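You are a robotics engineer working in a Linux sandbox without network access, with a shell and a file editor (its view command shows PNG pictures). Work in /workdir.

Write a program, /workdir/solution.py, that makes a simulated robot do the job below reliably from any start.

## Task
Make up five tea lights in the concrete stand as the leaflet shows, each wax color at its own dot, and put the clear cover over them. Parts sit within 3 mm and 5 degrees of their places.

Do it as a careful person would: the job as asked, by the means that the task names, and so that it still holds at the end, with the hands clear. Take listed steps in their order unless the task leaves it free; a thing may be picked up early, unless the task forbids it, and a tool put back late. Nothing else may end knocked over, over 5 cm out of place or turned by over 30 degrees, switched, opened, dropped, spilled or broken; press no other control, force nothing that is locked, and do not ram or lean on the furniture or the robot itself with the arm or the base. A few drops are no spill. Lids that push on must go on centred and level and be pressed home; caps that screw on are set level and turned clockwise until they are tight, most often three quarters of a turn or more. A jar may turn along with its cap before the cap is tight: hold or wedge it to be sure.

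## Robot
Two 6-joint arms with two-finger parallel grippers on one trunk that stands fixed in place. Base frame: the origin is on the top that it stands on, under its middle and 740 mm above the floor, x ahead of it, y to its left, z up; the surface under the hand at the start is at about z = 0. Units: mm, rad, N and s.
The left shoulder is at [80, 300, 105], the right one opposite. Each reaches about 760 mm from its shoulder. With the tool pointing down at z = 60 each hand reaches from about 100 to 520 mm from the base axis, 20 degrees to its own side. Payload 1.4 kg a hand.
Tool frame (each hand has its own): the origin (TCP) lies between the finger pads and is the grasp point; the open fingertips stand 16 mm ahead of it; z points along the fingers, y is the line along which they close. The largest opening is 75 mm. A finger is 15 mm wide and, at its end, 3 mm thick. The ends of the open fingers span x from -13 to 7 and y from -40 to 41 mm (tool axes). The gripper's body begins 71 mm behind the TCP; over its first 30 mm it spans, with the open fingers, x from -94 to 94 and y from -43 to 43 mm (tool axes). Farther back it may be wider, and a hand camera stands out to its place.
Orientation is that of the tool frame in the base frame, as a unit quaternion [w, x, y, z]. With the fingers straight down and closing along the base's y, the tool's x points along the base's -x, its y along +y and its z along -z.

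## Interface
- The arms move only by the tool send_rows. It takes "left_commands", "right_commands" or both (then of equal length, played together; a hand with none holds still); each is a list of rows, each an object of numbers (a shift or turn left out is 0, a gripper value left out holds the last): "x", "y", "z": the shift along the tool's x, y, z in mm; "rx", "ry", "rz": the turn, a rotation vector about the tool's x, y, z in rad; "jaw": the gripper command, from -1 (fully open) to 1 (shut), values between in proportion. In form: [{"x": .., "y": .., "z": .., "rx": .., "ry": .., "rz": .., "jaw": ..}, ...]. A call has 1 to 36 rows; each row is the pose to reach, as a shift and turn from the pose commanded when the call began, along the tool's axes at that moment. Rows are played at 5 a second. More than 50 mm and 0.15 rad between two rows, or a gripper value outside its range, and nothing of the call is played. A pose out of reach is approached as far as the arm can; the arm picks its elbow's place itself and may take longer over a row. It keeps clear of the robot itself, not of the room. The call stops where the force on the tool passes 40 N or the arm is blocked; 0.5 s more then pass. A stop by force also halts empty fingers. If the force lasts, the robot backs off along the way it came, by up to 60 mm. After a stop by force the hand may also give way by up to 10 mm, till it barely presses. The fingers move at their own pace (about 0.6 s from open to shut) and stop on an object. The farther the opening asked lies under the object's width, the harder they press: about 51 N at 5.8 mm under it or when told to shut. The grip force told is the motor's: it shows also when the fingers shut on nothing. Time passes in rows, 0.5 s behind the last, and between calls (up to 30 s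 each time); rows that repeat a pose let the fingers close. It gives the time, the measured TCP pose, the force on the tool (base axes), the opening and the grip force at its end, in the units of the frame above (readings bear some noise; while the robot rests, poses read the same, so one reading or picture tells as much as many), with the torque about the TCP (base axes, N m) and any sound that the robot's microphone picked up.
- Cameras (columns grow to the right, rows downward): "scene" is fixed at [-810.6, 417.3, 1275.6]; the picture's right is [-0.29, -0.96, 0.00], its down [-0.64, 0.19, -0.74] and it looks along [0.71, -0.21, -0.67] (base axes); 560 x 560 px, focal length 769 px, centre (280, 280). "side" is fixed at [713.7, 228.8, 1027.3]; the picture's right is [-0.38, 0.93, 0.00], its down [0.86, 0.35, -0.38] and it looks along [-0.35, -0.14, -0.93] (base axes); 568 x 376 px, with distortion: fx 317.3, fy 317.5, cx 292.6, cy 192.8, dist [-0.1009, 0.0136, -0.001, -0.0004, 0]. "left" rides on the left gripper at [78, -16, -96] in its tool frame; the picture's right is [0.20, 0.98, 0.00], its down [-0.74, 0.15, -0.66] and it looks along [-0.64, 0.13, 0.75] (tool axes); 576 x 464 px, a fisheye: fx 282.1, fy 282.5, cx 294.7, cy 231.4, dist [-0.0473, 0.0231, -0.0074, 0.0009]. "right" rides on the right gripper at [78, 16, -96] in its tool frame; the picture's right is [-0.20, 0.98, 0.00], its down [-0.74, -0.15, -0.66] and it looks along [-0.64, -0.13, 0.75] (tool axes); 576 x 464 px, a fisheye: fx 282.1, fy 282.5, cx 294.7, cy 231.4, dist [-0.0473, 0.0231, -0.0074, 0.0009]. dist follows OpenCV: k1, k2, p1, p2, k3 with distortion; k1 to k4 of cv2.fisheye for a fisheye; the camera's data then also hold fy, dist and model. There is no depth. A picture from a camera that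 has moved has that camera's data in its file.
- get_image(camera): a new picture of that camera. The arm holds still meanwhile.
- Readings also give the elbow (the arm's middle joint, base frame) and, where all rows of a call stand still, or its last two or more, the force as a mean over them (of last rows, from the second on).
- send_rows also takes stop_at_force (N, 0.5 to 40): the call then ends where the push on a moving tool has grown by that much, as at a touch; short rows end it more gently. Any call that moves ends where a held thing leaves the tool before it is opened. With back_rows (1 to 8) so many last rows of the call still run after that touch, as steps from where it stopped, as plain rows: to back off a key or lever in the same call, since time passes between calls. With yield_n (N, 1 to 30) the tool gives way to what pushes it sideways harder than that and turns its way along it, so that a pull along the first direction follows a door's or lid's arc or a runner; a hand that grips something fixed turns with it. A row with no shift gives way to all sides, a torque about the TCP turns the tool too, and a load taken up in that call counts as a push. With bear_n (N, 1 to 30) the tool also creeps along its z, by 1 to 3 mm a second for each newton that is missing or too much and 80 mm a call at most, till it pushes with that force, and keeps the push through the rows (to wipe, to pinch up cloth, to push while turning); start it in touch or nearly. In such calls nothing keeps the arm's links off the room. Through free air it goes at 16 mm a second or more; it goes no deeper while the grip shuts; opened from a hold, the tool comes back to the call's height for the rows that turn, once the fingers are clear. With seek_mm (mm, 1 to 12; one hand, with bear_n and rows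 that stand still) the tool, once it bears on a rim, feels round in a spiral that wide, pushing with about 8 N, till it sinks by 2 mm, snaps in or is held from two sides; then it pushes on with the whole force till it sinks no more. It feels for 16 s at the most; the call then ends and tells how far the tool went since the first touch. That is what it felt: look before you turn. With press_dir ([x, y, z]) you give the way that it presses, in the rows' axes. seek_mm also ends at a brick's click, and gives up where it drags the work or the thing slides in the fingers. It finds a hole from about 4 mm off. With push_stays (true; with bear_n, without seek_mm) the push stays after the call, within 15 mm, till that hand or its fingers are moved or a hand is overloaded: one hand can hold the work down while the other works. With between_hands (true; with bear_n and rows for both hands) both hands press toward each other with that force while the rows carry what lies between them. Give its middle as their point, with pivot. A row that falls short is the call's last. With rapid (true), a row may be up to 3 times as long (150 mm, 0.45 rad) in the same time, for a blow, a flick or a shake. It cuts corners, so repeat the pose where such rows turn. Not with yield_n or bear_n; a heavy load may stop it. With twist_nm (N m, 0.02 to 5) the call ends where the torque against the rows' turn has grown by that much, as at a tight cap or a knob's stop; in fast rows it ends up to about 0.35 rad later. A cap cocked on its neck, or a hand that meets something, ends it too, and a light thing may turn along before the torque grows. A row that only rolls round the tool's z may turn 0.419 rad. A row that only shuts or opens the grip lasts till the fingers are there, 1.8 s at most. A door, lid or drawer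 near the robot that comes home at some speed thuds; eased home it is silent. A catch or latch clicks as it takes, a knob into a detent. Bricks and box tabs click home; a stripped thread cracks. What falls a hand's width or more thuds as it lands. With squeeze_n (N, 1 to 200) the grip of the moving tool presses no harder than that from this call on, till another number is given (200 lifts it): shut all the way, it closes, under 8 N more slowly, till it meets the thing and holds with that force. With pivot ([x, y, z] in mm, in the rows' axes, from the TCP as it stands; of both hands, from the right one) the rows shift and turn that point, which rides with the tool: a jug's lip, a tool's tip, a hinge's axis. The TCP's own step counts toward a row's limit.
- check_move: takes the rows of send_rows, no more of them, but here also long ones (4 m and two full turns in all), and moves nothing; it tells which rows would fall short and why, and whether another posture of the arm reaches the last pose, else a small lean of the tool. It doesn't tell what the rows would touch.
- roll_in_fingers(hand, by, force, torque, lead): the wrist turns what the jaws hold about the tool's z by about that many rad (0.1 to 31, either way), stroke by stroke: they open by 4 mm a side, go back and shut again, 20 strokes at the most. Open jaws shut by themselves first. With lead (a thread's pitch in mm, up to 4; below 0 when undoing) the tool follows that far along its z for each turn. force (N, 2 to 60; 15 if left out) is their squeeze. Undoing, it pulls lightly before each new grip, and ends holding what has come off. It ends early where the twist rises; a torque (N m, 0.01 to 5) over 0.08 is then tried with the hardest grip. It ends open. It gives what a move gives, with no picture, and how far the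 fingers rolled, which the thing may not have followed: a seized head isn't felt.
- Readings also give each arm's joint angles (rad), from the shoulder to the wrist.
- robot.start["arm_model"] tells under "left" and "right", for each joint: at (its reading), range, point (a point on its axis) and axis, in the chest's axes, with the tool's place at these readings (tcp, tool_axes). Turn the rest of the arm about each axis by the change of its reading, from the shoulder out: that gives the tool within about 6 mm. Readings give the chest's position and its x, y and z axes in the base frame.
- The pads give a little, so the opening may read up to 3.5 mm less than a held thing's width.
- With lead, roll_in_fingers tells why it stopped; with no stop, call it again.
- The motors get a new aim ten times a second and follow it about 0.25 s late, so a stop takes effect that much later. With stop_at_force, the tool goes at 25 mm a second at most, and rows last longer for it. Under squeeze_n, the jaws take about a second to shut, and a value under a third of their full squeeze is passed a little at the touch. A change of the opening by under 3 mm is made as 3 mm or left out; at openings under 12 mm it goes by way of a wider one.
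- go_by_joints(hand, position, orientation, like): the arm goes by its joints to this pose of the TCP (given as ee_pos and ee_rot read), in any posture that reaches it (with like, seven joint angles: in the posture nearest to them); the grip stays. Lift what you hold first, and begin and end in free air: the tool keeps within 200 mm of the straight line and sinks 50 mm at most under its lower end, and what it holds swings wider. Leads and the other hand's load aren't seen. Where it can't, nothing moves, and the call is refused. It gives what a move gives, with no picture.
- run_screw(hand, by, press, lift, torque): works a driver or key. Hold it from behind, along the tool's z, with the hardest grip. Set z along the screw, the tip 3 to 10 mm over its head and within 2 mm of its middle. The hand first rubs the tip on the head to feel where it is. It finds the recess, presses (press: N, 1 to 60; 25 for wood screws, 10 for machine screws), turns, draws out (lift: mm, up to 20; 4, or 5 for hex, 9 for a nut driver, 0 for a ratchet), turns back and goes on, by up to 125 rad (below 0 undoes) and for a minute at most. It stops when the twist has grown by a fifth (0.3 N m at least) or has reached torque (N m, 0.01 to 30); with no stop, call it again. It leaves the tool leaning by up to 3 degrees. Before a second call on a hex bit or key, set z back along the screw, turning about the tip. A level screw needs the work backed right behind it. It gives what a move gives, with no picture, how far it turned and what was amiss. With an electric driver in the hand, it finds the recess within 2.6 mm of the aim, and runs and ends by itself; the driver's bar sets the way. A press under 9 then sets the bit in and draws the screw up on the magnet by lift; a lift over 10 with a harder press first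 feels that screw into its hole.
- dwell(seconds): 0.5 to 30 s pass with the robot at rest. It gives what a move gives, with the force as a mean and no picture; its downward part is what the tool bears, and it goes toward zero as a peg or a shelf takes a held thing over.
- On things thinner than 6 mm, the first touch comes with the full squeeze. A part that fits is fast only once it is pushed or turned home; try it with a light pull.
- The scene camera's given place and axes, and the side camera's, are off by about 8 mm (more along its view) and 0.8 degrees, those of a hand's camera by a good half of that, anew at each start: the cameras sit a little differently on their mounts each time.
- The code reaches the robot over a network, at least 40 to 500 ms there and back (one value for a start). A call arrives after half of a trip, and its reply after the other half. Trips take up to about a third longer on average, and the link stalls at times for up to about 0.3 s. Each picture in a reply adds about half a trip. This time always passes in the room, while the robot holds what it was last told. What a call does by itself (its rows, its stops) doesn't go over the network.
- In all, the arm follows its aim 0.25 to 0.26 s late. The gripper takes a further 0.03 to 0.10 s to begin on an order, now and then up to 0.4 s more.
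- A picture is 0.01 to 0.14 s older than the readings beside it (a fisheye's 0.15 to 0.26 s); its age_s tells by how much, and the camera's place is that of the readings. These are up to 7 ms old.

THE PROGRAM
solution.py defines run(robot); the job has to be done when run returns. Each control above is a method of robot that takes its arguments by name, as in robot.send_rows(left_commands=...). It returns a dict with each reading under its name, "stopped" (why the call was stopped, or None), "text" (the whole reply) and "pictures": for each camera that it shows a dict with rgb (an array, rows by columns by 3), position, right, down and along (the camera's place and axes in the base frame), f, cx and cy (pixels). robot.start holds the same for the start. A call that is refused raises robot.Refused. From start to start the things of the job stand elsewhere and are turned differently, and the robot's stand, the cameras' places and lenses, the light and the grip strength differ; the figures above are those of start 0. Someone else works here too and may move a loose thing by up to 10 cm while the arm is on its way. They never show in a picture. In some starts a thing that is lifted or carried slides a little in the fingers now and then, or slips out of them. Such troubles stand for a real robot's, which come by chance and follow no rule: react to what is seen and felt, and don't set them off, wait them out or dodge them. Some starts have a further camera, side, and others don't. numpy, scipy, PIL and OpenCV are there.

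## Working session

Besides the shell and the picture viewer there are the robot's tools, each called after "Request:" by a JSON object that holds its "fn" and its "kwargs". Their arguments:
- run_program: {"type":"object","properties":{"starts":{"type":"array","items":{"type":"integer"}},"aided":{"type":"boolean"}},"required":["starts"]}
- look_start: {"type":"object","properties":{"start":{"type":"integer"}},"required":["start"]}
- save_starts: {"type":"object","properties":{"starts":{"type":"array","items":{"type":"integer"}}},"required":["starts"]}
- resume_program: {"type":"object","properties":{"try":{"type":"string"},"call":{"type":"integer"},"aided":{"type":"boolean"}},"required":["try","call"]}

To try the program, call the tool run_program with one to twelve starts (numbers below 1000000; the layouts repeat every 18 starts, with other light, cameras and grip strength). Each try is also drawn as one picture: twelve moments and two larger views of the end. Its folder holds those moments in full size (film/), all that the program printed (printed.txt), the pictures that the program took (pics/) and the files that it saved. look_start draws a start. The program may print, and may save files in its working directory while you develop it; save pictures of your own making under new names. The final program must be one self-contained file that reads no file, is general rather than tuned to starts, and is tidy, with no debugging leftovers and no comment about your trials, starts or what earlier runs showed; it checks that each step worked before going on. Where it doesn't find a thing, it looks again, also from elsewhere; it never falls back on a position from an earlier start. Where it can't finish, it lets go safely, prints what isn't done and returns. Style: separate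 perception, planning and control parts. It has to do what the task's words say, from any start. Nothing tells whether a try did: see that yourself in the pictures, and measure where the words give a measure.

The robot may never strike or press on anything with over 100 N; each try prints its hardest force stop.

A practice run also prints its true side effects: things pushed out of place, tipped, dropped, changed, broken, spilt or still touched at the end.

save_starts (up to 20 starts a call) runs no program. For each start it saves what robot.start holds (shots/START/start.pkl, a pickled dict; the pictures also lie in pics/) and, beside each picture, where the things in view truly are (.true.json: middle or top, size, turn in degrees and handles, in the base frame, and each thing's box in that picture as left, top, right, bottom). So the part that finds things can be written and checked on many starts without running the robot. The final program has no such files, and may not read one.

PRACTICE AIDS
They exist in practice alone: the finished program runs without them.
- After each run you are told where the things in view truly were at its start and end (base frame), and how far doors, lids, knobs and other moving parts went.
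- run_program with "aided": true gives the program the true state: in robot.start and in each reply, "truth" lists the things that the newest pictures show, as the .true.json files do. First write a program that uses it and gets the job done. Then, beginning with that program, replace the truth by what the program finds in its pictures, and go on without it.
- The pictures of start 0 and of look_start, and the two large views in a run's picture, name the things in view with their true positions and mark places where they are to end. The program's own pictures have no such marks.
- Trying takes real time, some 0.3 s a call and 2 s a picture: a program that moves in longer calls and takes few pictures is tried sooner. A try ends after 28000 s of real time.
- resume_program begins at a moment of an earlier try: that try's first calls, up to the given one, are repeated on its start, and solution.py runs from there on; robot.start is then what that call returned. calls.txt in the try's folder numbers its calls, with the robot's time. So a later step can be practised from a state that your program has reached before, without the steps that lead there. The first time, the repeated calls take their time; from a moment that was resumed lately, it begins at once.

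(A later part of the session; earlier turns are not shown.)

```bash
cd /workdir && cat src/s6_planning.py src/s6_transfers.py
```

```text
from s5_sight import *  # dev
# ======================================================================================
# Planning, part 1: clearances, routes and viewpoints
# ======================================================================================

TALLEST = 43.0  # a wick in the stand
TRAVEL_GAP = 12.0
SELF_GAP = 22.0  # the robot keeps up to this far from itself, and stalls rather than come nearer
UNREACHABLE = -1000.0


def other(hand):
    return HANDS[1 - HANDS.index(hand)]


def sphere_gaps(centres, radii, others, other_radii):
    """The least gap between each batch entry's spheres and some other spheres."""
    squares = (centres**2).sum(-1)[..., None] + (others**2).sum(-1) - 2.0 * centres @ others.T
    return ((np.sqrt(np.maximum(squares, 0.0)) - other_radii).min(-1) - radii).min(-1)


def fixture_gaps(leaflet, centres, radii):
    """The least gap between each batch entry's spheres and the table, the leaflet, the wall behind it and the mast."""
    beside = leaflet.local(centres)
    wall = LEAFLET[2, 1] + 25.0 - beside[..., 1] - 0.08 * np.abs(beside[..., 0])
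    gaps = np.min([centres[..., 2], leaflet_distance(beside) - 5.0, wall], 0) - radii
    return np.minimum(gaps.min(-1), sphere_gaps(centres, radii, *mast_spheres()) - 5.0)


def stance(hand, angle, out, height, pitch=0.0, roll=0.0):
    """A TCP pose by its bearing from the arm's base, its lean outward and its roll."""
    return Pose(ARM_BASE[hand] + out * heading(angle) + height * UP, tool_axes(angle, pitch) @ turn(2, roll))


@cache
def rest_pose(leaflet, hand):
    """A folded posture that leaves the middle of the table to the other arm."""
    outward = 1.0 if hand == "left" else -1.0
    poses = [stance(hand, outward * angle, 200.0, 170.0, 0.12) for angle in np.arange(0.9, -1.0, -0.05)]
    return max(poses, key=lambda pose: min(fixture_gaps(leaflet, *robot_spheres(hand, inverse(hand, pose), column=False)), 25.0))


class Space:
    """What one arm has to keep clear of, with the opening and the load (spheres) that it has.

    The other arm is taken to be where it is, or at rest if the move is planned `ahead`.
    """

    def __init__(self, scene, hand, opening, load=None, without=(), ahead=False):
        self.scene, self.hand = scene, hand
        self.cylinders, self.boxes = scene.solids(without)
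        q = inverse(other(hand), rest_pose(scene.leaflet, other(hand))) if ahead else scene.estimate.joints(other(hand))
        self.other_arm = robot_spheres(other(hand), q)
        self.centres, self.radii = gripper_spheres(hand, opening)
        if load is not None:
            self.centres, self.radii = np.vstack([self.centres, load[0]]), np.r_[self.radii, load[1]]

    def angles(self, poses):
        return self.scene.estimate.angles_for(self.hand, poses)

    def margins(self, poses):
        """How far the joints are from their limits, both as they will read and as they truly stand."""
        return np.minimum(joint_margin(self.angles(poses)), joint_margin(inverse(self.hand, poses)))

    def gaps(self, poses):
        """The least room left at each of a batch of TCP poses."""
        q = self.angles(poses)
        gaps, reached = np.full(len(q), UNREACHABLE), self.margins(poses) > 0.0
        if reached.any():
            gaps[reached] = self._gaps(poses[reached], q[reached])
        return gaps

    def _gaps(self, poses, q):
        arm, arm_radii = arm_spheres(self.hand, q)
        gripper = self.centres @ poses.R.transpose(0, 2, 1) + poses.p[:, None]
        centres, radii = np.concatenate([arm, gripper], 1), np.r_[arm_radii, self.radii]
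        gaps = [gripper[..., 2]]
        for x, y, top, radius in self.cylinders:
            gaps.append(box_distance(np.stack([norm(gripper[..., :2] - [x, y]) - radius, gripper[..., 2] - top], -1)))
        for pose, top in self.boxes:
            gaps.append(box_distance(np.abs(pose.local(gripper)) - [*OUTLINE, top]))
        return np.min([(np.min(gaps, 0) - self.radii).min(1), fixture_gaps(self.scene.leaflet, centres, radii),
                       self._own_gaps(q, arm, arm_radii), sphere_gaps(centres, radii, *self.other_arm) - SELF_GAP], 0)

    def _own_gaps(self, q, arm, arm_radii):
        """The room that is left before the robot stalls the hand to keep it off its own arm and column."""
        (shoulder, *_, tcp), (*_, axes) = link_frames(self.hand, q)
        gripper = self.centres @ axes.transpose(0, 2, 1) + tcp[:, None]
        column = np.broadcast_to(ARM_BASE[self.hand] + np.outer([0.0, 73.0], UP), (len(q), 2, 3))
        centres, radii = np.concatenate([column, shoulder[:, None], arm[:, :8]], 1), np.r_[52.0, 61.0, 45.0, arm_radii[:8] - 3.0]
        gaps = (norm(gripper[:, :, None] - centres[:, None]) - radii - self.radii[:, None]).min((1, 2))
        return np.maximum(gaps - TRAVEL_GAP, gaps / 2.0)


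def sweep(hand, start, goal, step):
    """Poses that lead from start to goal round the arm's base, each within a row of the last."""
    (turn_from, out_from), (turn_to, out_to) = bearing(hand, start.p), bearing(hand, goal.p)
    axes = turn(2, -turn_from) @ start.R
    spin = to_rotvec(turn(2, -turn_to) @ goal.R @ axes.T)
    roll = inverse(hand, goal)[5] - inverse(hand, start)[5]
    if abs(roll) > 0.8 * np.pi and (spin @ axes[:, 2]) * roll < 0:
        spin -= 2 * np.pi * unit(spin)
    swing = turn_to - turn_from
    length = norm(np.array([swing * max(out_from, out_to), out_to - out_from, goal.p[2] - start.p[2]]))
    count = int(max(length / step, (abs(swing) + norm(spin)) / 0.135)) + 1
    poses = []
    for share in np.arange(1, count + 1) / count:
        angle = turn_from + share * swing
        place = ARM_BASE[hand] + (out_from + share * (out_to - out_from)) * heading(angle)
        height = start.p[2] + share * (goal.p[2] - start.p[2])
        poses.append(Pose(at_height(place, height), turn(2, angle) @ from_rotvec(share * spin) @ axes))
    return poses


def leant(space, pose):
    """The pose, leant outward as far as the joints need."""
    if space.margins(pose) > 0.0:
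        return pose
    across = heading(bearing(space.hand, pose.p)[0] - np.pi / 2)
    poses = batch([Pose(pose.p, from_rotvec(lean * across) @ pose.R) for lean in np.arange(0.0, 0.8, 0.02)])
    return poses[np.argmax(space.margins(poses) > 0.005)]


def detours(space, start, goal):
    """Lists of poses to pass between start and goal, the lowest and most direct first."""
    def stop_over(pose, height, reach=np.inf):
        angle, out = bearing(space.hand, pose.p)
        return leant(space, Pose(at_height(ARM_BASE[space.hand] + min(out, reach) * heading(angle), height), pose.R))

    def lifted(pose):
        """The farther the arm is stretched, the more it sags and swings on its way."""
        lowest = (pose(space.centres)[:, 2] - space.radii).min()
        lift = TALLEST + TRAVEL_GAP + 0.12 * max(bearing(space.hand, pose.p)[1] - 330.0, 0.0) - lowest
        return stop_over(pose, pose.p[2] + lift) if lift > 2.0 else pose

    first, last = lifted(start), lifted(goal)
    top, swing = max(first.p[2], last.p[2]), turn(2, bearing(space.hand, goal.p)[0] - bearing(space.hand, start.p)[0])
    yield [first, last]
    for rise in (0.0, 20.0, 50.0, 100.0, 170.0):
        for reach in (np.inf, 500.0, 380.0, 260.0):
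            stops = [stop_over(pose, top + rise, reach) for pose in (start, goal)]
            yield [first, *stops, last]
            yield stops
        yield [first, stop_over(Pose(goal.p, swing @ start.R), top + rise), last]
        yield [first, stop_over(Pose(start.p, swing.T @ goal.R), top + rise), last]
    yield []


def route(space, start, goal, step=30.0):
    """Poses of a clear way from start to goal, or None."""
    ends = np.maximum(space.gaps(batch([start, goal])), -60.0)
    if ends[1] < -6.0:
        return None
    best, best_spare = None, -TRAVEL_GAP / 2
    for stops in detours(space, start, goal):
        poses = [leant(space, pose) for origin, stop in itertools.pairwise([start, *stops, goal])
                 if norm(origin.step_to(stop)) > 1e-3 for pose in sweep(space.hand, origin, stop, step)] or [goal]
        way = batch(poses)
        needed = np.minimum(ends[0] + 0.15 * norm(way.p - start.p), ends[1] + 0.15 * norm(way.p - goal.p))
        spare = (space.gaps(way) - np.minimum(needed - 1.0, TRAVEL_GAP)).min()
        if spare >= 0.0:
            return poses
        if spare > best_spare:
            best, best_spare = poses, spare
    return best


def viewpoints(scene, hands, interest, count):
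    """For each hand, poses that show most of the cells of interest, above all those seldom seen."""
    rings = [(170.0, 110.0, -0.25), (230.0, 115.0, -0.12), (340.0, 125.0, 0.1), (430.0, 140.0, 0.27),
             (520.0, 140.0, 0.5), (600.0, 130.0, 0.72)]
    cells, worth = CELLS[interest > 0], interest[interest > 0]
    choices, shown = [], []
    for hand in hands:
        space, camera = Space(scene, hand, FULL_OPENING, ahead=True), scene.estimate.camera(hand)
        poses = batch([leant(space, stance(hand, angle, *ring, roll))
                       for ring in rings for angle in np.arange(-2.1, 2.11, 0.21) for roll in (-1.2, -0.5, 0.0, 0.5, 1.2)])
        for index in np.flatnonzero(space.gaps(poses) > 25.0):
            eye = poses[index] @ scene.estimate.seat(hand)
            halfway = scene.leaflet.local((cells + eye.p) / 2)
            choices.append((hand, poses[index]))
            shown.append(shows_well(scene.open_view[hand], camera.at(eye), cells) & (leaflet_distance(halfway) > 0.0))
    chosen = {hand: [] for hand in hands}
    shown = np.array(shown, float)
    for _ in range(count if choices else 0):
        best = np.argmax(shown @ worth)
        if shown[best] @ worth > 0.0:
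            chosen[choices[best][0]].append(choices[best][1])
            worth = worth * (1.0 - 0.65 * shown[best])
            shown[best] = 0.0
    return {hand: sorted(poses, key=lambda pose: bearing(hand, pose.p)[0]) for hand, poses in chosen.items()}
from s6_planning import *  # dev
# ======================================================================================
# Planning, part 2: how to take hold of a part and where to put it
# ======================================================================================

# A cup is pinched by its wall, as it would buckle if it were squeezed across.
WALL = 19.3
OPEN_FOR = {"cup": 17.0, "wick": 20.0, "wax": 50.0, "cover": FULL_OPENING}
RELEASE_TO = {"cup": 13.0, "wick": 13.0, "wax": 43.0, "cover": 72.0}
BITE = {"cup": 9.0, "wick": 7.0, "wax": 7.0, "cover": 20.0}  # how far below a part's top the fingertips go
DEEP_BITE = {"cup": 11.0, "wick": 11.0, "wax": 12.0}  # the same, where it goes down on the table again
RELEASE_HEIGHT = {"cup": 12.5, "wick": 12.8, "wax": 22.0, "cover": LEDGE}  # of a part's foot, in the stand
AIM_HEIGHT = {"cup": 23.0, "wick": 24.0, "wax": 47.0, "cover": 26.0}  # where it is lined up
CARRY_HEIGHT = {"cup": 42.0, "wick": 48.0, "wax": 54.0, "cover": 52.0}  # where it comes in over the stand
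TIPPING_DIP = 9.0  # how far the hand sinks as it tips a cup that is too far for an upright hold
YAWS = np.radians(np.arange(0.0, 360.0, 12.0))
PITCHES = np.radians(np.r_[-30.0, -25.0, -20.0, np.arange(-15.0, 50.0, 3.0)])
NO_WAY = 1000.0


@dataclass
class Transfer:
    """One hand takes a part at `hold`, the TCP's pose from the part's foot."""
    hand: str
    hold: Pose
    cost: float
    spot: np.ndarray = None  # a place on the table, if the part can't go straight into the stand


def holds(kind, hand, bite, yaws=YAWS, along=0.0):
    """TCP poses relative to a part's foot, for each pitch and yaw."""
    pitch, yaw = grid(PITCHES, yaws).reshape(-1, 2).T
    axes = tool_axes(yaw, pitch)
    middle = np.stack([-2.0 + 4.0 * np.clip(pitch / 0.5, -1.0, 1.0), 0.0 * pitch, FINGERTIP - 0.4 + 0.0 * pitch], -1)
    if kind == "cup":
        middle[:, 1] = -WALL if hand == "left" else WALL
        along = -2.0 * (1.0 - pitch[:, None] / 0.37)
    return Pose((HEIGHT[kind] - bite) * UP + along * heading(yaw) - (axes @ middle[..., None])[..., 0], axes)


def far_holds(toward):
    """TCP poses that reach farthest: one finger over a cup's near rim, the other outside under it."""
    pitch, yaw, roll = grid(np.radians(np.arange(30.0, 67.0, 2.0)), toward + np.linspace(-0.3, 0.3, 7), [-1.0, 1.0]).reshape(-1, 3).T
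    axes = tool_axes(yaw, pitch) @ turn(2, roll * np.pi / 2)
    lower_tip = np.stack([-1.5 + 0.0 * roll, -np.sign(axes[:, 2, 1]) * OPEN_FOR["cup"] / 2, FINGERTIP + 0.0 * roll], -1)
    return Pose(7.0 * UP - (WALL + 2.5) * heading(yaw) - (axes @ lower_tip[..., None])[..., 0], axes)


def tipping_pull(hold):
    """The level pull on a cup's rim that tips it till its wall lies between the pads of a far hold."""
    slope = np.arcsin(np.abs(hold.R[..., 2, 1:2]))
    return -HEIGHT["cup"] * np.sin(slope - 0.35) * unit(hold.R[..., 2] * [1.0, 1.0, 0.0])


def turned(hold, yaws):
    return Pose(turn(2, yaws) @ hold.p, turn(2, yaws) @ hold.R)


def backed_off(poses, distance):
    """Poses drawn back, halfway between along the fingers and straight up."""
    return poses.shifted(distance * unit(UP - poses.R[..., 2]))


def load_spheres(kind, pose):
    """Spheres that cover a part with its foot at `pose` in the tool frame."""
    if kind == "cover":
        centres, radius = grid(np.linspace(-112.0, 112.0, 12), [-15.0, 15.0], [15.0, 28.0]).reshape(-1, 3), 17.0
    elif kind == "wick":
        centres, radius = np.vstack([circle(3.0 * UP, 4.0, BRIGHT, 4).points, 12.0 * UP]), 4.0
    else:
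        centres, radius = circle(HEIGHT[kind] / 2 * UP, RADIUS[kind] - 10.0, BRIGHT, 6).points, 12.0
    return pose(centres), np.full(len(centres), radius)


def pose_costs(space, stages, least_gap=1.5):
    """How awkward a move through the stages is, for each entry of the batches."""
    gaps = np.min([space.gaps(poses) for poses in stages], 0)
    q = np.array([space.angles(poses) for poses in stages])
    margins = np.min([space.margins(poses) for poses in stages], 0)
    strain = np.maximum(0.1 - margins, 0.0) * 8.0 + np.maximum(0.7 - q[..., 2], 0.0).max(0) * 3.0
    return np.where(gaps > least_gap, 0.3 * np.maximum(7.0 - gaps, 0.0) + strain + 0.1 * np.abs(q[0, :, 5]), NO_WAY)


def table_costs(scene, hand, thing, place, hold):
    """Costs of having the open fingers round a part that stands at a place on the table."""
    space = Space(scene, hand, OPEN_FOR[thing.kind], without=[thing], ahead=True)
    return pose_costs(space, [backed_off(hold.shifted(place), distance) for distance in (0.0, 15.0, 32.0)])


def repeat_costs(hand, thing, hold):
    """Costs of holds that are like those that have failed."""
    unlike = [((hold.R - failed.R) ** 2).sum((1, 2)) for name, failed in thing.tried if name == hand]
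    return sum(1.0 + 4.0 * np.exp(-2.0 * difference) for difference in unlike)


def eye_height(scene, hand, poses):
    return (poses.p + poses.R @ scene.estimate.seat(hand).p)[:, 2]


def take_costs(scene, hand, thing, place, hold):
    """Costs of taking a part from a place on the table. A low camera sees it badly."""
    failures = repeat_costs(hand, thing, hold) if norm(place - thing.place) < 1.0 else 0.0
    return table_costs(scene, hand, thing, place, hold) + 0.4 * np.maximum(52.0 - eye_height(scene, hand, hold), 0.0) + failures


def far_costs(scene, hand, cup, hold):
    """Costs of taking a cup by far holds. The hand ends nearer, and so low that things stand taller beside it."""
    space = Space(scene, hand, OPEN_FOR["cup"], without=[cup], ahead=True)
    space.cylinders[:, 2] += TIPPING_DIP
    crowding = np.minimum(pose_costs(space, [hold.shifted(cup.place + tipping_pull(hold))]), 4.0)
    return take_costs(scene, hand, cup, cup.place, hold) + crowding + 6.0 * (1.0 + hold.R[:, 2, 2])


def blindness(scene, hand, poses):
    """How little of the stand the hand's camera sees past its fingers and their load, at each TCP pose."""
    marks = scene.one("stand").pose(grid(np.linspace(-120.0, 120.0, 11), [-24.0, 24.0], [HEIGHT["stand"]]).reshape(-1, 3))
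    local = scene.estimate.seat(hand).local((marks - poses.p[:, None]) @ poses.R)
    view = scene.busy_view[hand]
    shown = (view.colours(view.camera.pixels(local), view.clear) > 0) * np.minimum(130.0 / norm(local), 1.0) ** 2
    return np.maximum(1.0 - shown.sum(1) / 8.0, 0.0)


def pocket_costs(scene, hand, kind, pocket, hold):
    space = Space(scene, hand, RELEASE_TO[kind], without=scene.stacks[pocket], ahead=True)
    heights = (RELEASE_HEIGHT[kind], AIM_HEIGHT[kind], max(AIM_HEIGHT[kind], 36.0))
    stages = [hold.shifted(scene.pocket(pocket) + height * UP) for height in heights]
    return pose_costs(space, stages) + 3.0 * blindness(scene, hand, stages[1])


def cover_costs(scene, hand, hold):
    space = Space(scene, hand, FULL_OPENING, without=scene.of_kind("cover"), ahead=True)
    return pose_costs(space, [hold.shifted(scene.one("stand").place + height * UP) for height in (LEDGE, CARRY_HEIGHT["cover"] - 4.0)])


def join(hand, hold, take, put, pitch_cost, spot=None):
    """The cheapest transfer, given the costs of taking and of putting by pitch and yaw."""
    take, put = take.reshape(len(PITCHES), -1), put.reshape(len(PITCHES), -1)
    costs = take.min(1) + put.min(1) + pitch_cost * np.abs(PITCHES + 0.05)
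    best = costs.argmin()
    return Transfer(hand, hold[best * take.shape[1] + take[best].argmin()], costs[best], spot)


def cheapest(transfers):
    return min(transfers, key=lambda transfer: transfer.cost)


def free_spots(scene, thing, hands):
    """Free places on the table in easy reach of the hands, well apart, the best first."""
    spots = np.reshape([place for place in scene.bare_places() if norm(place - thing.place) > 40.0], (-1, 3))
    room = np.array([scene.room(spot, thing) for spot in spots])
    stretch = np.max([np.abs(norm(spots - ARM_BASE[hand]) - 350.0) for hand in hands], 0)
    costs = np.maximum(65.0 - room, 0.0) * 4.0 + np.maximum(stretch - 50.0, 0.0) * 1.5 + 0.1 * norm(spots - thing.place)
    chosen = []
    for index in np.argsort(costs):
        if room[index] > RADIUS[thing.kind] + 15.0 and all(norm(spots[index] - spot) > 40.0 for spot in chosen):
            chosen.append(spots[index])
    return chosen


def plan_transfer(scene, thing, pocket):
    """The best way to bring a round part to a pocket: straight, or first to a spot on the table."""
    kind = thing.kind
    hold, deep = ({hand: holds(kind, hand, bite[kind]) for hand in HANDS} for bite in (BITE, DEEP_BITE))
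    puts = {hand: pocket_costs(scene, hand, kind, pocket, hold[hand]) for hand in HANDS}

    def straight(hand, place):
        return join(hand, hold[hand], take_costs(scene, hand, thing, place, hold[hand]), puts[hand], 8.0)

    best = cheapest([straight(hand, thing.place) for hand in HANDS])
    putter = min(HANDS, key=lambda hand: join(hand, hold[hand], 0.0 * puts[hand], puts[hand], 8.0).cost)
    for hand in HANDS if best.cost > 5.0 else ():
        take = take_costs(scene, hand, thing, thing.place, deep[hand])
        far = far_holds(bearing(hand, thing.place)[0])
        stretch = far_costs(scene, hand, thing, far) if kind == "cup" else [NO_WAY]
        for spot in free_spots(scene, thing, {hand, putter})[:4] if min(*take, *stretch) < NO_WAY else []:
            first = cheapest([join(hand, deep[hand], take, table_costs(scene, hand, thing, spot, deep[hand]), 1.0, spot),
                              Transfer(hand, far[np.argmin(stretch)], np.min(stretch) + 2.0, spot)])
            first.cost += 2.5 + straight(putter, spot).cost
            best = cheapest([best, first])
    return best if best.cost < NO_WAY else None


def plan_cover(scene, cover):
    """The best way to bring the cover over the stand, held as near its middle as can be."""
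    ends, transfers = np.array([0.0, np.pi]), []
    for hand, along in itertools.product(HANDS, (0.0, -12.0, 12.0, -25.0, 25.0, -45.0, 45.0)):
        space = Space(scene, hand, FULL_OPENING, without=[cover], ahead=True)
        hold, fitted = (holds("cover", hand, BITE["cover"], thing.pose.yaw + ends, along) for thing in (cover, scene.one("stand")))
        take = pose_costs(space, [hold.shifted(cover.place + rise * UP) for rise in (0.0, 8.0)])
        take += repeat_costs(hand, cover, hold) + 0.06 * abs(along) + 0.3 * np.maximum(100.0 - eye_height(scene, hand, hold), 0.0)
        transfers.append(join(hand, hold, take, cover_costs(scene, hand, fitted), 3.0))
    best = cheapest(transfers)
    return best if best.cost < NO_WAY else None


def plan_put(scene, hand, hold, pocket):
    """The best yaw for the carried part in its pocket, or for the cover on the stand; None if there is none."""
    if pocket == ON_TOP:
        yaws = scene.one("stand").pose.yaw + np.array([0.0, np.pi])
        costs = cover_costs(scene, hand, turned(hold, yaws))
    else:
        yaws, costs = YAWS, pocket_costs(scene, hand, scene.carried.kind, pocket, turned(hold, YAWS))
    return yaws[costs.argmin()] if costs.min() < NO_WAY else None


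def plan_set_down(scene, hand, hold, spot=None):
    """A pose on the table for the carried part: at a spot, else at another free one or where it came from."""
    thing = scene.carried
    spots = [] if thing.kind == "cover" else [spot] * (spot is not None) + free_spots(scene, thing, [hand])[:12]
    for place in spots:
        costs = table_costs(scene, hand, thing, place, turned(hold, YAWS))
        if costs.min() < NO_WAY and scene.room(place) > RADIUS[thing.kind] + 10.0:
            return on_table(*place[:2], YAWS[costs.argmin()])
    return thing.pose
```

```bash
cd /workdir && cat src/s9_job.py src/s3_edges.py
```

```text
from s8_hand import *  # dev
# ======================================================================================
# The job
# ======================================================================================

PATIENCE = 12  # setbacks that each stage of the job may have
RETAKES = 2  # how often a part that sits badly is taken out of the stand again


class Job:
    def __init__(self, robot):
        start = robot.start
        estimate = Estimate({hand: read_pose(start, hand) for hand in HANDS},
                            {hand: Camera(start["pictures"][hand]) for hand in HANDS})
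        self.scene = Scene(start, estimate)
        self.hands = {hand: Hand(robot, hand, self.scene) for hand in HANDS}
        self.tries = Counter()
        self.unsure = set()  # kinds and pockets of the parts that were left in the stand but not seen to sit well

    def hand(self, name):
        """A hand to work with, with the other one out of its way."""
        self.hands[other(name)].park()
        return self.hands[name]

    def survey(self, interest, count):
        """Looks over the cells of interest with the cameras of the hands."""
        shots = []
        for name, poses in viewpoints(self.scene, HANDS, interest * self.scene.table, count).items():
            for pose in poses:
                hand = self.hands[name]
                try:
                    self.hand(name).go(pose, None if hand.load else FULL_OPENING)
                except Setback:
                    continue
                shots.append(hand.shoot())
                if hand.load:
                    hand.load.hide(shots[-1].view)
        self.scene.survey(shots)

    def find(self, kinds):
        """Searches for what the map lacks of some kinds: where it was missed, then all over the table."""
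        scene = self.scene
        for near, count in ((140.0, 4), (200.0, 6), (None, 22), (None, 12), (None, 12)):
            lacking = [kind for kind in kinds if scene.lacking(kind) > 0]
            missed = [thing for thing in scene.things if thing.kind in lacking and thing.misses >= GONE]
            if lacking and near is None:
                self.survey(0.4**scene.looks, count)
            elif missed:
                self.survey(np.any([norm(CELLS - thing.place) < near for thing in missed], 0) * 1.0, count)

    def fetch(self, kind):
        """Picks up the next part of a kind. Returns the hand, and the spot where it has to change its hold."""
        scene = self.scene
        self.find(["stand", kind])
        stand = scene.one("stand")
        choices = [(thing, pocket) for thing in scene.of_kind(kind) if stand for pocket in scene.pockets_for(thing)]
        if not choices:
            raise Setback(f"the next {kind} or its place isn't found")
        thing, pocket = min(choices, key=lambda choice: (self.tries[choice[0]] // 2, norm(choice[0].place - stand.place)))
        self.tries[thing] += 1
        transfer = plan_cover(scene, thing) if kind == "cover" else plan_transfer(scene, thing, pocket)
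        if transfer is None:
            self.survey((norm(CELLS - thing.place) < 80.0) * 1.0, 2)
            raise Setback(f"a {kind} is out of reach")
        hand = self.hand(transfer.hand)
        thing.tried.append((transfer.hand, transfer.hold))
        (hand.pick_cover if kind == "cover" else hand.pick)(thing, transfer.hold)
        return hand, transfer.spot

    def deliver(self, hand):
        """Puts a hand's load in its place. It stays in the hand if it can't get there or doesn't sit well."""
        scene, kind = self.scene, hand.load.kind
        hand.load.attempts += 1
        self.find(["stand"])
        for pocket in scene.pockets_for(scene.carried) if scene.one("stand") else []:
            yaw = plan_put(scene, hand.name, hand.held.inverse(), pocket)
            if yaw is not None:
                self.hand(hand.name)
                try:
                    hand.put_cover(yaw) if pocket == ON_TOP else hand.put_in(pocket, yaw)
                except Setback:
                    if not hand.dropped_into(pocket):
                        raise
                    print(f"The {kind} has slipped out over its place.")
                self.tries[kind, pocket] += 1
                self.unsure.add((kind, pocket))
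                if hand.leave(pocket, self.tries[kind, pocket] <= RETAKES) or hand.load:
                    self.unsure.remove((kind, pocket))
                return

    def set_down(self, hand, spot=None):
        self.hand(hand.name).put_down(plan_set_down(self.scene, hand.name, hand.held.inverse(), spot))

    def advance(self, kind):
        """Moves one part of a kind on: into its place, or to where it can be taken better."""
        hand, spot = next((hand for hand in self.hands.values() if hand.load), None), None
        if hand is None:
            hand, spot = self.fetch(kind)
        if spot is None and hand.load.attempts < 3:
            self.deliver(hand)
        if hand.load:
            self.set_down(hand, spot)

    def persist(self, step, done, patience):
        """Repeats a step till something is done, recovering from setbacks. Returns whether it got done."""
        setbacks, upset = 0, False
        for _ in range(4 * patience):
            try:
                for hand in self.hands.values() if upset else ():
                    hand.recover()
                upset = False
                if done() or setbacks > patience:
                    break
                step()
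            except Setback as setback:
                print(f"Setback: {setback}.")
                setbacks, upset = setbacks + 1, True
        return done()

    def clear_hands(self):
        for hand in sorted(self.hands.values(), key=lambda hand: (not hand.load, hand.parked)):
            if hand.load:
                self.set_down(hand)
            hand.park()

    def run(self):
        scene = self.scene
        self.find(list(HEIGHT))
        for kind in (*LAYERS, "cover"):
            if not self.persist(lambda: self.advance(kind), lambda: not scene.pockets_without(kind), PATIENCE):
                break
        if not self.persist(self.clear_hands, lambda: all(hand.parked and not hand.load for hand in self.hands.values()), 3):
            print("Not done: the hands aren't back at rest.")
        for kind in (*LAYERS, "cover"):
            if scene.pockets_without(kind):
                print(f"Not done: {len(scene.pockets_without(kind))} x {kind} isn't in place.")
        for kind, pocket in self.unsure:
            print(f"Not confirmed: the {kind} at place {pocket} of the stand.")


def run(robot):
    Job(robot).run()
from s2_pictures import *  # dev
# ======================================================================================
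# Perception, part 2: outlines of the parts, and their fit to the edges in a picture
# ======================================================================================

BRIGHT, DARK, COLOURED, SHINY = range(4)  # how the inner side of an edge differs from the outer; shiny: in any way


@dataclass
class Outline:
    """Points on edges, in a thing's own frame. Seen from the camera, the inner side is on their left."""
    points: np.ndarray
    tangents: np.ndarray
    look: np.ndarray
    group: np.ndarray

    def __add__(self, other):
        return Outline(np.vstack([self.points, other.points]), np.vstack([self.tangents, other.tangents]),
                       np.r_[self.look, other.look], np.r_[self.group, other.group + self.group.max(initial=0) + 1])

    def __getitem__(self, chosen):
        return Outline(self.points[chosen], self.tangents[chosen], self.look[chosen], self.group[chosen])

    def __len__(self):
        return len(self.points)


def circle(centre, radius, look, count=40):
    angles = np.arange(count) * 2 * np.pi / count
    return Outline(centre + radius * heading(angles), heading(angles + np.pi / 2), np.full(count, look), np.zeros(count, int))


def lines(starts, ends, look, step, inset=2.0):
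    """Straight edges, each a group of its own, leaving out `inset` at their ends."""
    outline = circle(UP, 0.0, look, 0)
    for start, end in zip(np.asarray(starts, float), np.asarray(ends, float)):
        length = norm(end - start)
        if length > 2 * inset:
            count = int((length - 2 * inset) / step) + 1
            points = start + np.outer(inset + (np.arange(count) + 0.5) * (length - 2 * inset) / count, unit(end - start))
            outline += Outline(points, np.tile(unit(end - start), (count, 1)), np.full(count, look), np.zeros(count, int))
    return outline


def rectangle(half, z):
    return np.c_[np.array([[1, 1], [-1, 1], [-1, -1], [1, -1]]) * half, np.full(4, z)]


def unhidden(outline, eye, cylinders):
    """The part of an outline that no upright cylinder (x, y, top, radius) hides."""
    seen = np.ones(len(outline), bool)
    start = outline.points
    for *centre, top, radius in cylinders:
        way = ((eye - start) * (top - start[:, 2:]) / (eye[2] - start[:, 2:]))[:, :2]
        share = np.clip(((centre - start[:, :2]) * way).sum(1) / ((way**2).sum(1) + 1e-9), 0.0, 1.0)
        seen &= (start[:, 2] >= top) | (norm(start[:, :2] + share[:, None] * way - centre) > radius)
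    return outline[seen]


def seen_through(outline, eye, centre, radius):
    """The part of an outline that shows through a level round opening above it."""
    crossings = outline.points + (eye - outline.points) * (centre[2] - outline.points[:, 2:]) / (eye[2] - outline.points[:, 2:])
    return outline[norm(crossings - centre) < radius]


def part_outline(kind, eye, seated=False):
    """The telling edges of a cup, wick or wax blank, where their rounded rims show them."""
    if kind == "cup":
        return circle(21.5 * UP, 20.5, SHINY)
    if kind == "wick":
        disc = unhidden(circle(0.6 * UP, 7.1, SHINY if seated else BRIGHT, 24), eye, [(0.0, 0.0, HEIGHT[kind], 2.0)])
        if not seated:
            return disc
        side = unit(np.cross(UP, eye))
        whole = disc + lines([3.0 * UP + side, 30.0 * UP - side], [30.0 * UP + side, 3.0 * UP - side], SHINY, 1.5, 0.0)
        in_cup = whole.points[:, 2] < 20.0
        return seen_through(whole[in_cup], eye, 20.0 * UP, RADIUS["cup"] - 2.0) + whole[~in_cup]
    upper, lower = circle(18.8 * UP, 17.95, COLOURED), circle(UP, 17.7, COLOURED)
    facing = unit(lower.points[:, :2]) @ eye[:2] - RADIUS[kind]
    if seated:
        return upper[facing < 0.0]
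    return upper[facing < 0.0] + lower[facing > 0.0] + circle(19.35 * UP, 2.0, DARK, 12)


def stand_outline(eye, filled):
    """The stand's edges, and those of its pockets, of which some may be `filled`."""
    block, ledge, foot = rectangle(BLOCK, HEIGHT["stand"]), rectangle(OUTLINE - 0.3, LEDGE - 0.3), rectangle(OUTLINE, 0.3)
    outline = circle(UP, 0.0, BRIGHT, 0)
    for k in range(4):
        outward = unit(np.cross(block[k] - block[k - 1], UP))
        lean = (eye - block[k]) @ outward / (eye[2] - block[k, 2])
        step = 3.0 if k % 2 == 0 else 4.5
        if lean < 0.05:
            rim = block if lean < -0.3 else ledge
            outline += lines([rim[k - 1]], [rim[k]], BRIGHT, step)
        elif lean > 0.2:
            outline += lines([block[k - 1]], [block[k]], BRIGHT, step) + lines([foot[k - 1]], [foot[k]], SHINY, 2 * step)
    for along, level in zip(POCKETS, filled):
        outline += circle([along, 0.0, HEIGHT["stand"] - 1.0], POCKET_RADIUS, DARK, 24)
        if not level:
            dot = circle([along, 0.0, FLOOR], DOT_RADIUS, COLOURED, 20)
            outline += seen_through(dot, eye, np.array([along, 0.0, HEIGHT["stand"]]), POCKET_RADIUS - 2.5)
    cups = [(along, 0.0, FLOOR + HEIGHT["cup"], RADIUS["cup"] + 0.7) for along, level in zip(POCKETS, filled) if level]
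    return unhidden(outline, eye, cups)


def cover_outline(eye):
    """The clear cover shows sharp edges only where a wall faces the camera and its top is seen steeply."""
    top = rectangle(OUTLINE - 0.3, HEIGHT["cover"])
    near = [k for k in range(4) if (eye - top[k]) @ unit(np.cross(top[k] - top[k - 1], UP)) > 0.12 * (eye[2] - top[k, 2])]
    outline = lines(np.roll(top, 1, 0)[near], top[near], BRIGHT, 3.0, 4.0)
    return outline[eye[2] - HEIGHT["cover"] > 0.55 * norm(outline.points - eye)]


def finger_outline(opening):
    one, other = ((FINGER + [0.0, opening / 2, 0.0]) * [1, side, 1] for side in (-1, 1))
    one[0], other[0] = (0.7 * finger[0] + 0.3 * finger[1] for finger in (one, other))
    return lines(one[:-1], one[1:], DARK, 3.5, 0.9) + lines(other[1:], other[:-1], DARK, 3.5, 0.9)


@dataclass
class Fit:
    """A fitted pose, the edges that bear it out, and the shares of the outline seen and borne out."""
    pose: Pose
    outline: Outline
    pixels: np.ndarray
    normals: np.ndarray
    seen: float
    support: float
    weakest: float = 0.0  # the support of the group of edges that has the least


def projected(view, outline, pose):
    """An outline's pixels, its outward normals there and how the pixels move as the pose is nudged."""
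    points = pose(outline.points)
    pixels = view.camera.project(points)
    shifts = np.stack([view.camera.project(points + 0.01 * axis) - pixels for axis in np.eye(3)], -1) / 0.01
    along = (shifts @ (outline.tangents @ pose.R.T)[..., None])[..., 0]
    turns = np.cross((points - pose.p)[:, None], shifts)
    return pixels, unit(along[:, ::-1] * [-1.0, 1.0]), np.concatenate([shifts, turns], -1)


def edge_strength(look, brightening, colouring):
    """How well the rise of brightness and of colourfulness, outward across an edge, suits its look."""
    shiny = np.maximum(np.maximum(-brightening, 0.7 * brightening), -colouring)
    return np.select([look == BRIGHT, look == DARK, look == COLOURED], [-brightening, brightening, -colouring], shiny)


def search(view, outline, pose, reach, swing=0.0):
    """The pose, shifted level by up to `reach` and turned by up to `swing`, that suits the edges best."""
    outline = outline[::len(outline) // 160 + 1]
    pixels, normals, moves = projected(view, outline, pose)
    steps = [np.linspace(-limit, limit, 2 * min(int(limit * np.median(norm(moves[..., k])) / 1.6 + 0.9), most) + 1)
             for k, limit, most in ((0, reach, 25), (1, reach, 25), (5, swing, 8))]
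    steps = grid(*steps).reshape(-1, 3)
    shifted = pixels + np.einsum("npk,sk->snp", moves[..., [0, 1, 5]], steps)

    def strengths(outward):
        slopes = view.colours(shifted + outward * normals, view.slopes)
        return edge_strength(outline.look, (slopes[..., :2] * normals).sum(-1), (slopes[..., 2:] * normals).sum(-1))

    scores = strengths(0.0).mean(1) - 0.06 * (steps[:, :2] ** 2).sum(1) / reach**2
    if (outline.look == SHINY).all():
        scores -= 0.7 * strengths(4.0).mean(1)
    x, y, yaw = steps[scores.argmax()]
    return pose.nudged(np.array([x, y, 0.0, 0.0, 0.0, yaw]))


def edge_offsets(view, outline, pixels, normals, reach):
    """How far along each normal the strongest fitting edge (of shiny things, the outermost) lies, and which are distinct."""
    offsets = np.arange(-reach - 2.0, reach + 2.01, 0.5)
    along = np.linspace(-0.8, 0.8, 3)[:, None, None, None] * normals[:, None, ::-1] * [-1.0, 1.0]
    layers = view.colours(pixels[:, None] + offsets[:, None] * normals[:, None] + along, view.layers).mean(0)
    rise = gaussian_filter1d(layers, 1.5, axis=1, order=1)[:, 3:-3] * 2.0
    strength = edge_strength(outline.look[:, None], rise[..., 0], rise[..., 1])
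    least = 0.8 + 0.02 * layers[..., 0].mean(1)
    inner = strength[:, 1:-1]
    crests = (inner >= np.maximum(strength[:, :-2], strength[:, 2:])) & (inner > np.maximum(least, 0.3 * inner.max(1))[:, None])
    outermost = (crests * np.arange(inner.shape[1])).argmax(1)
    rows, peak = np.arange(len(pixels)), np.where(outline.look == SHINY, outermost, inner.argmax(1)) + 1
    before, at, after = (strength[rows, peak + k] for k in (-1, 0, 1))
    distinct = (at >= np.maximum(before, after)) & (at > least)
    between = np.clip(0.25 * (before - after) / (before - 2 * at + after - 1e-6), -0.5, 0.5)
    return offsets[peak + 3] + between, distinct


def fit(view, outline, pose, spread, reaches=(3.0, 2.0, 1.5)):
    """Fits a pose that is near already; `spread` tells how free its three shifts and three turns are."""
    whole = max(len(outline), 1)
    outline = outline[view.shows(pose(outline.points))]
    if len(outline) < 6:
        return Fit(pose, outline[:0], np.zeros((0, 2)), np.zeros((0, 2)), 0.0, 0.0)
    step = np.zeros(6)
    for reach in reaches:
        pixels, normals, moves = projected(view, outline, pose.nudged(step))
        offsets, distinct = edge_offsets(view, outline, pixels, normals, reach)
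        slopes = np.einsum("np,npk->nk", normals, moves)
        change = np.zeros(6)
        for scale in (reach / 2, reach / 3, 0.5):
            weights = distinct / (1 + ((offsets - slopes @ change) / scale) ** 2) / 0.7**2
            change = np.linalg.solve(slopes.T @ (slopes * weights[:, None]) + np.diag(1 / np.square(spread)),
                                     slopes.T @ (weights * offsets) - step / np.square(spread))
        step = step + change
    good = distinct & (np.abs(offsets - slopes @ change) < 1.0)
    groups = [good[outline.group == group] for group in np.unique(outline.group)]
    return Fit(pose.nudged(step), outline[good], (pixels + offsets[:, None] * normals)[good], normals[good],
               len(outline) / whole, good.mean(), min((group.mean() for group in groups if len(group) > 7), default=0.0))


def fit_fingers(view, tool, opening):
    """Fits the hand's own fingers, which show how its camera sits on it."""
    outline = finger_outline(opening)
    fits = [fit(view, outline, search(view, outline, tool.shifted(rise * UP), 14.0), [5.0] * 3 + [0.007] * 3)
            for rise in np.arange(-16.0, 16.1, 2.0)]
    return max(fits, key=lambda found: found.support)
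```

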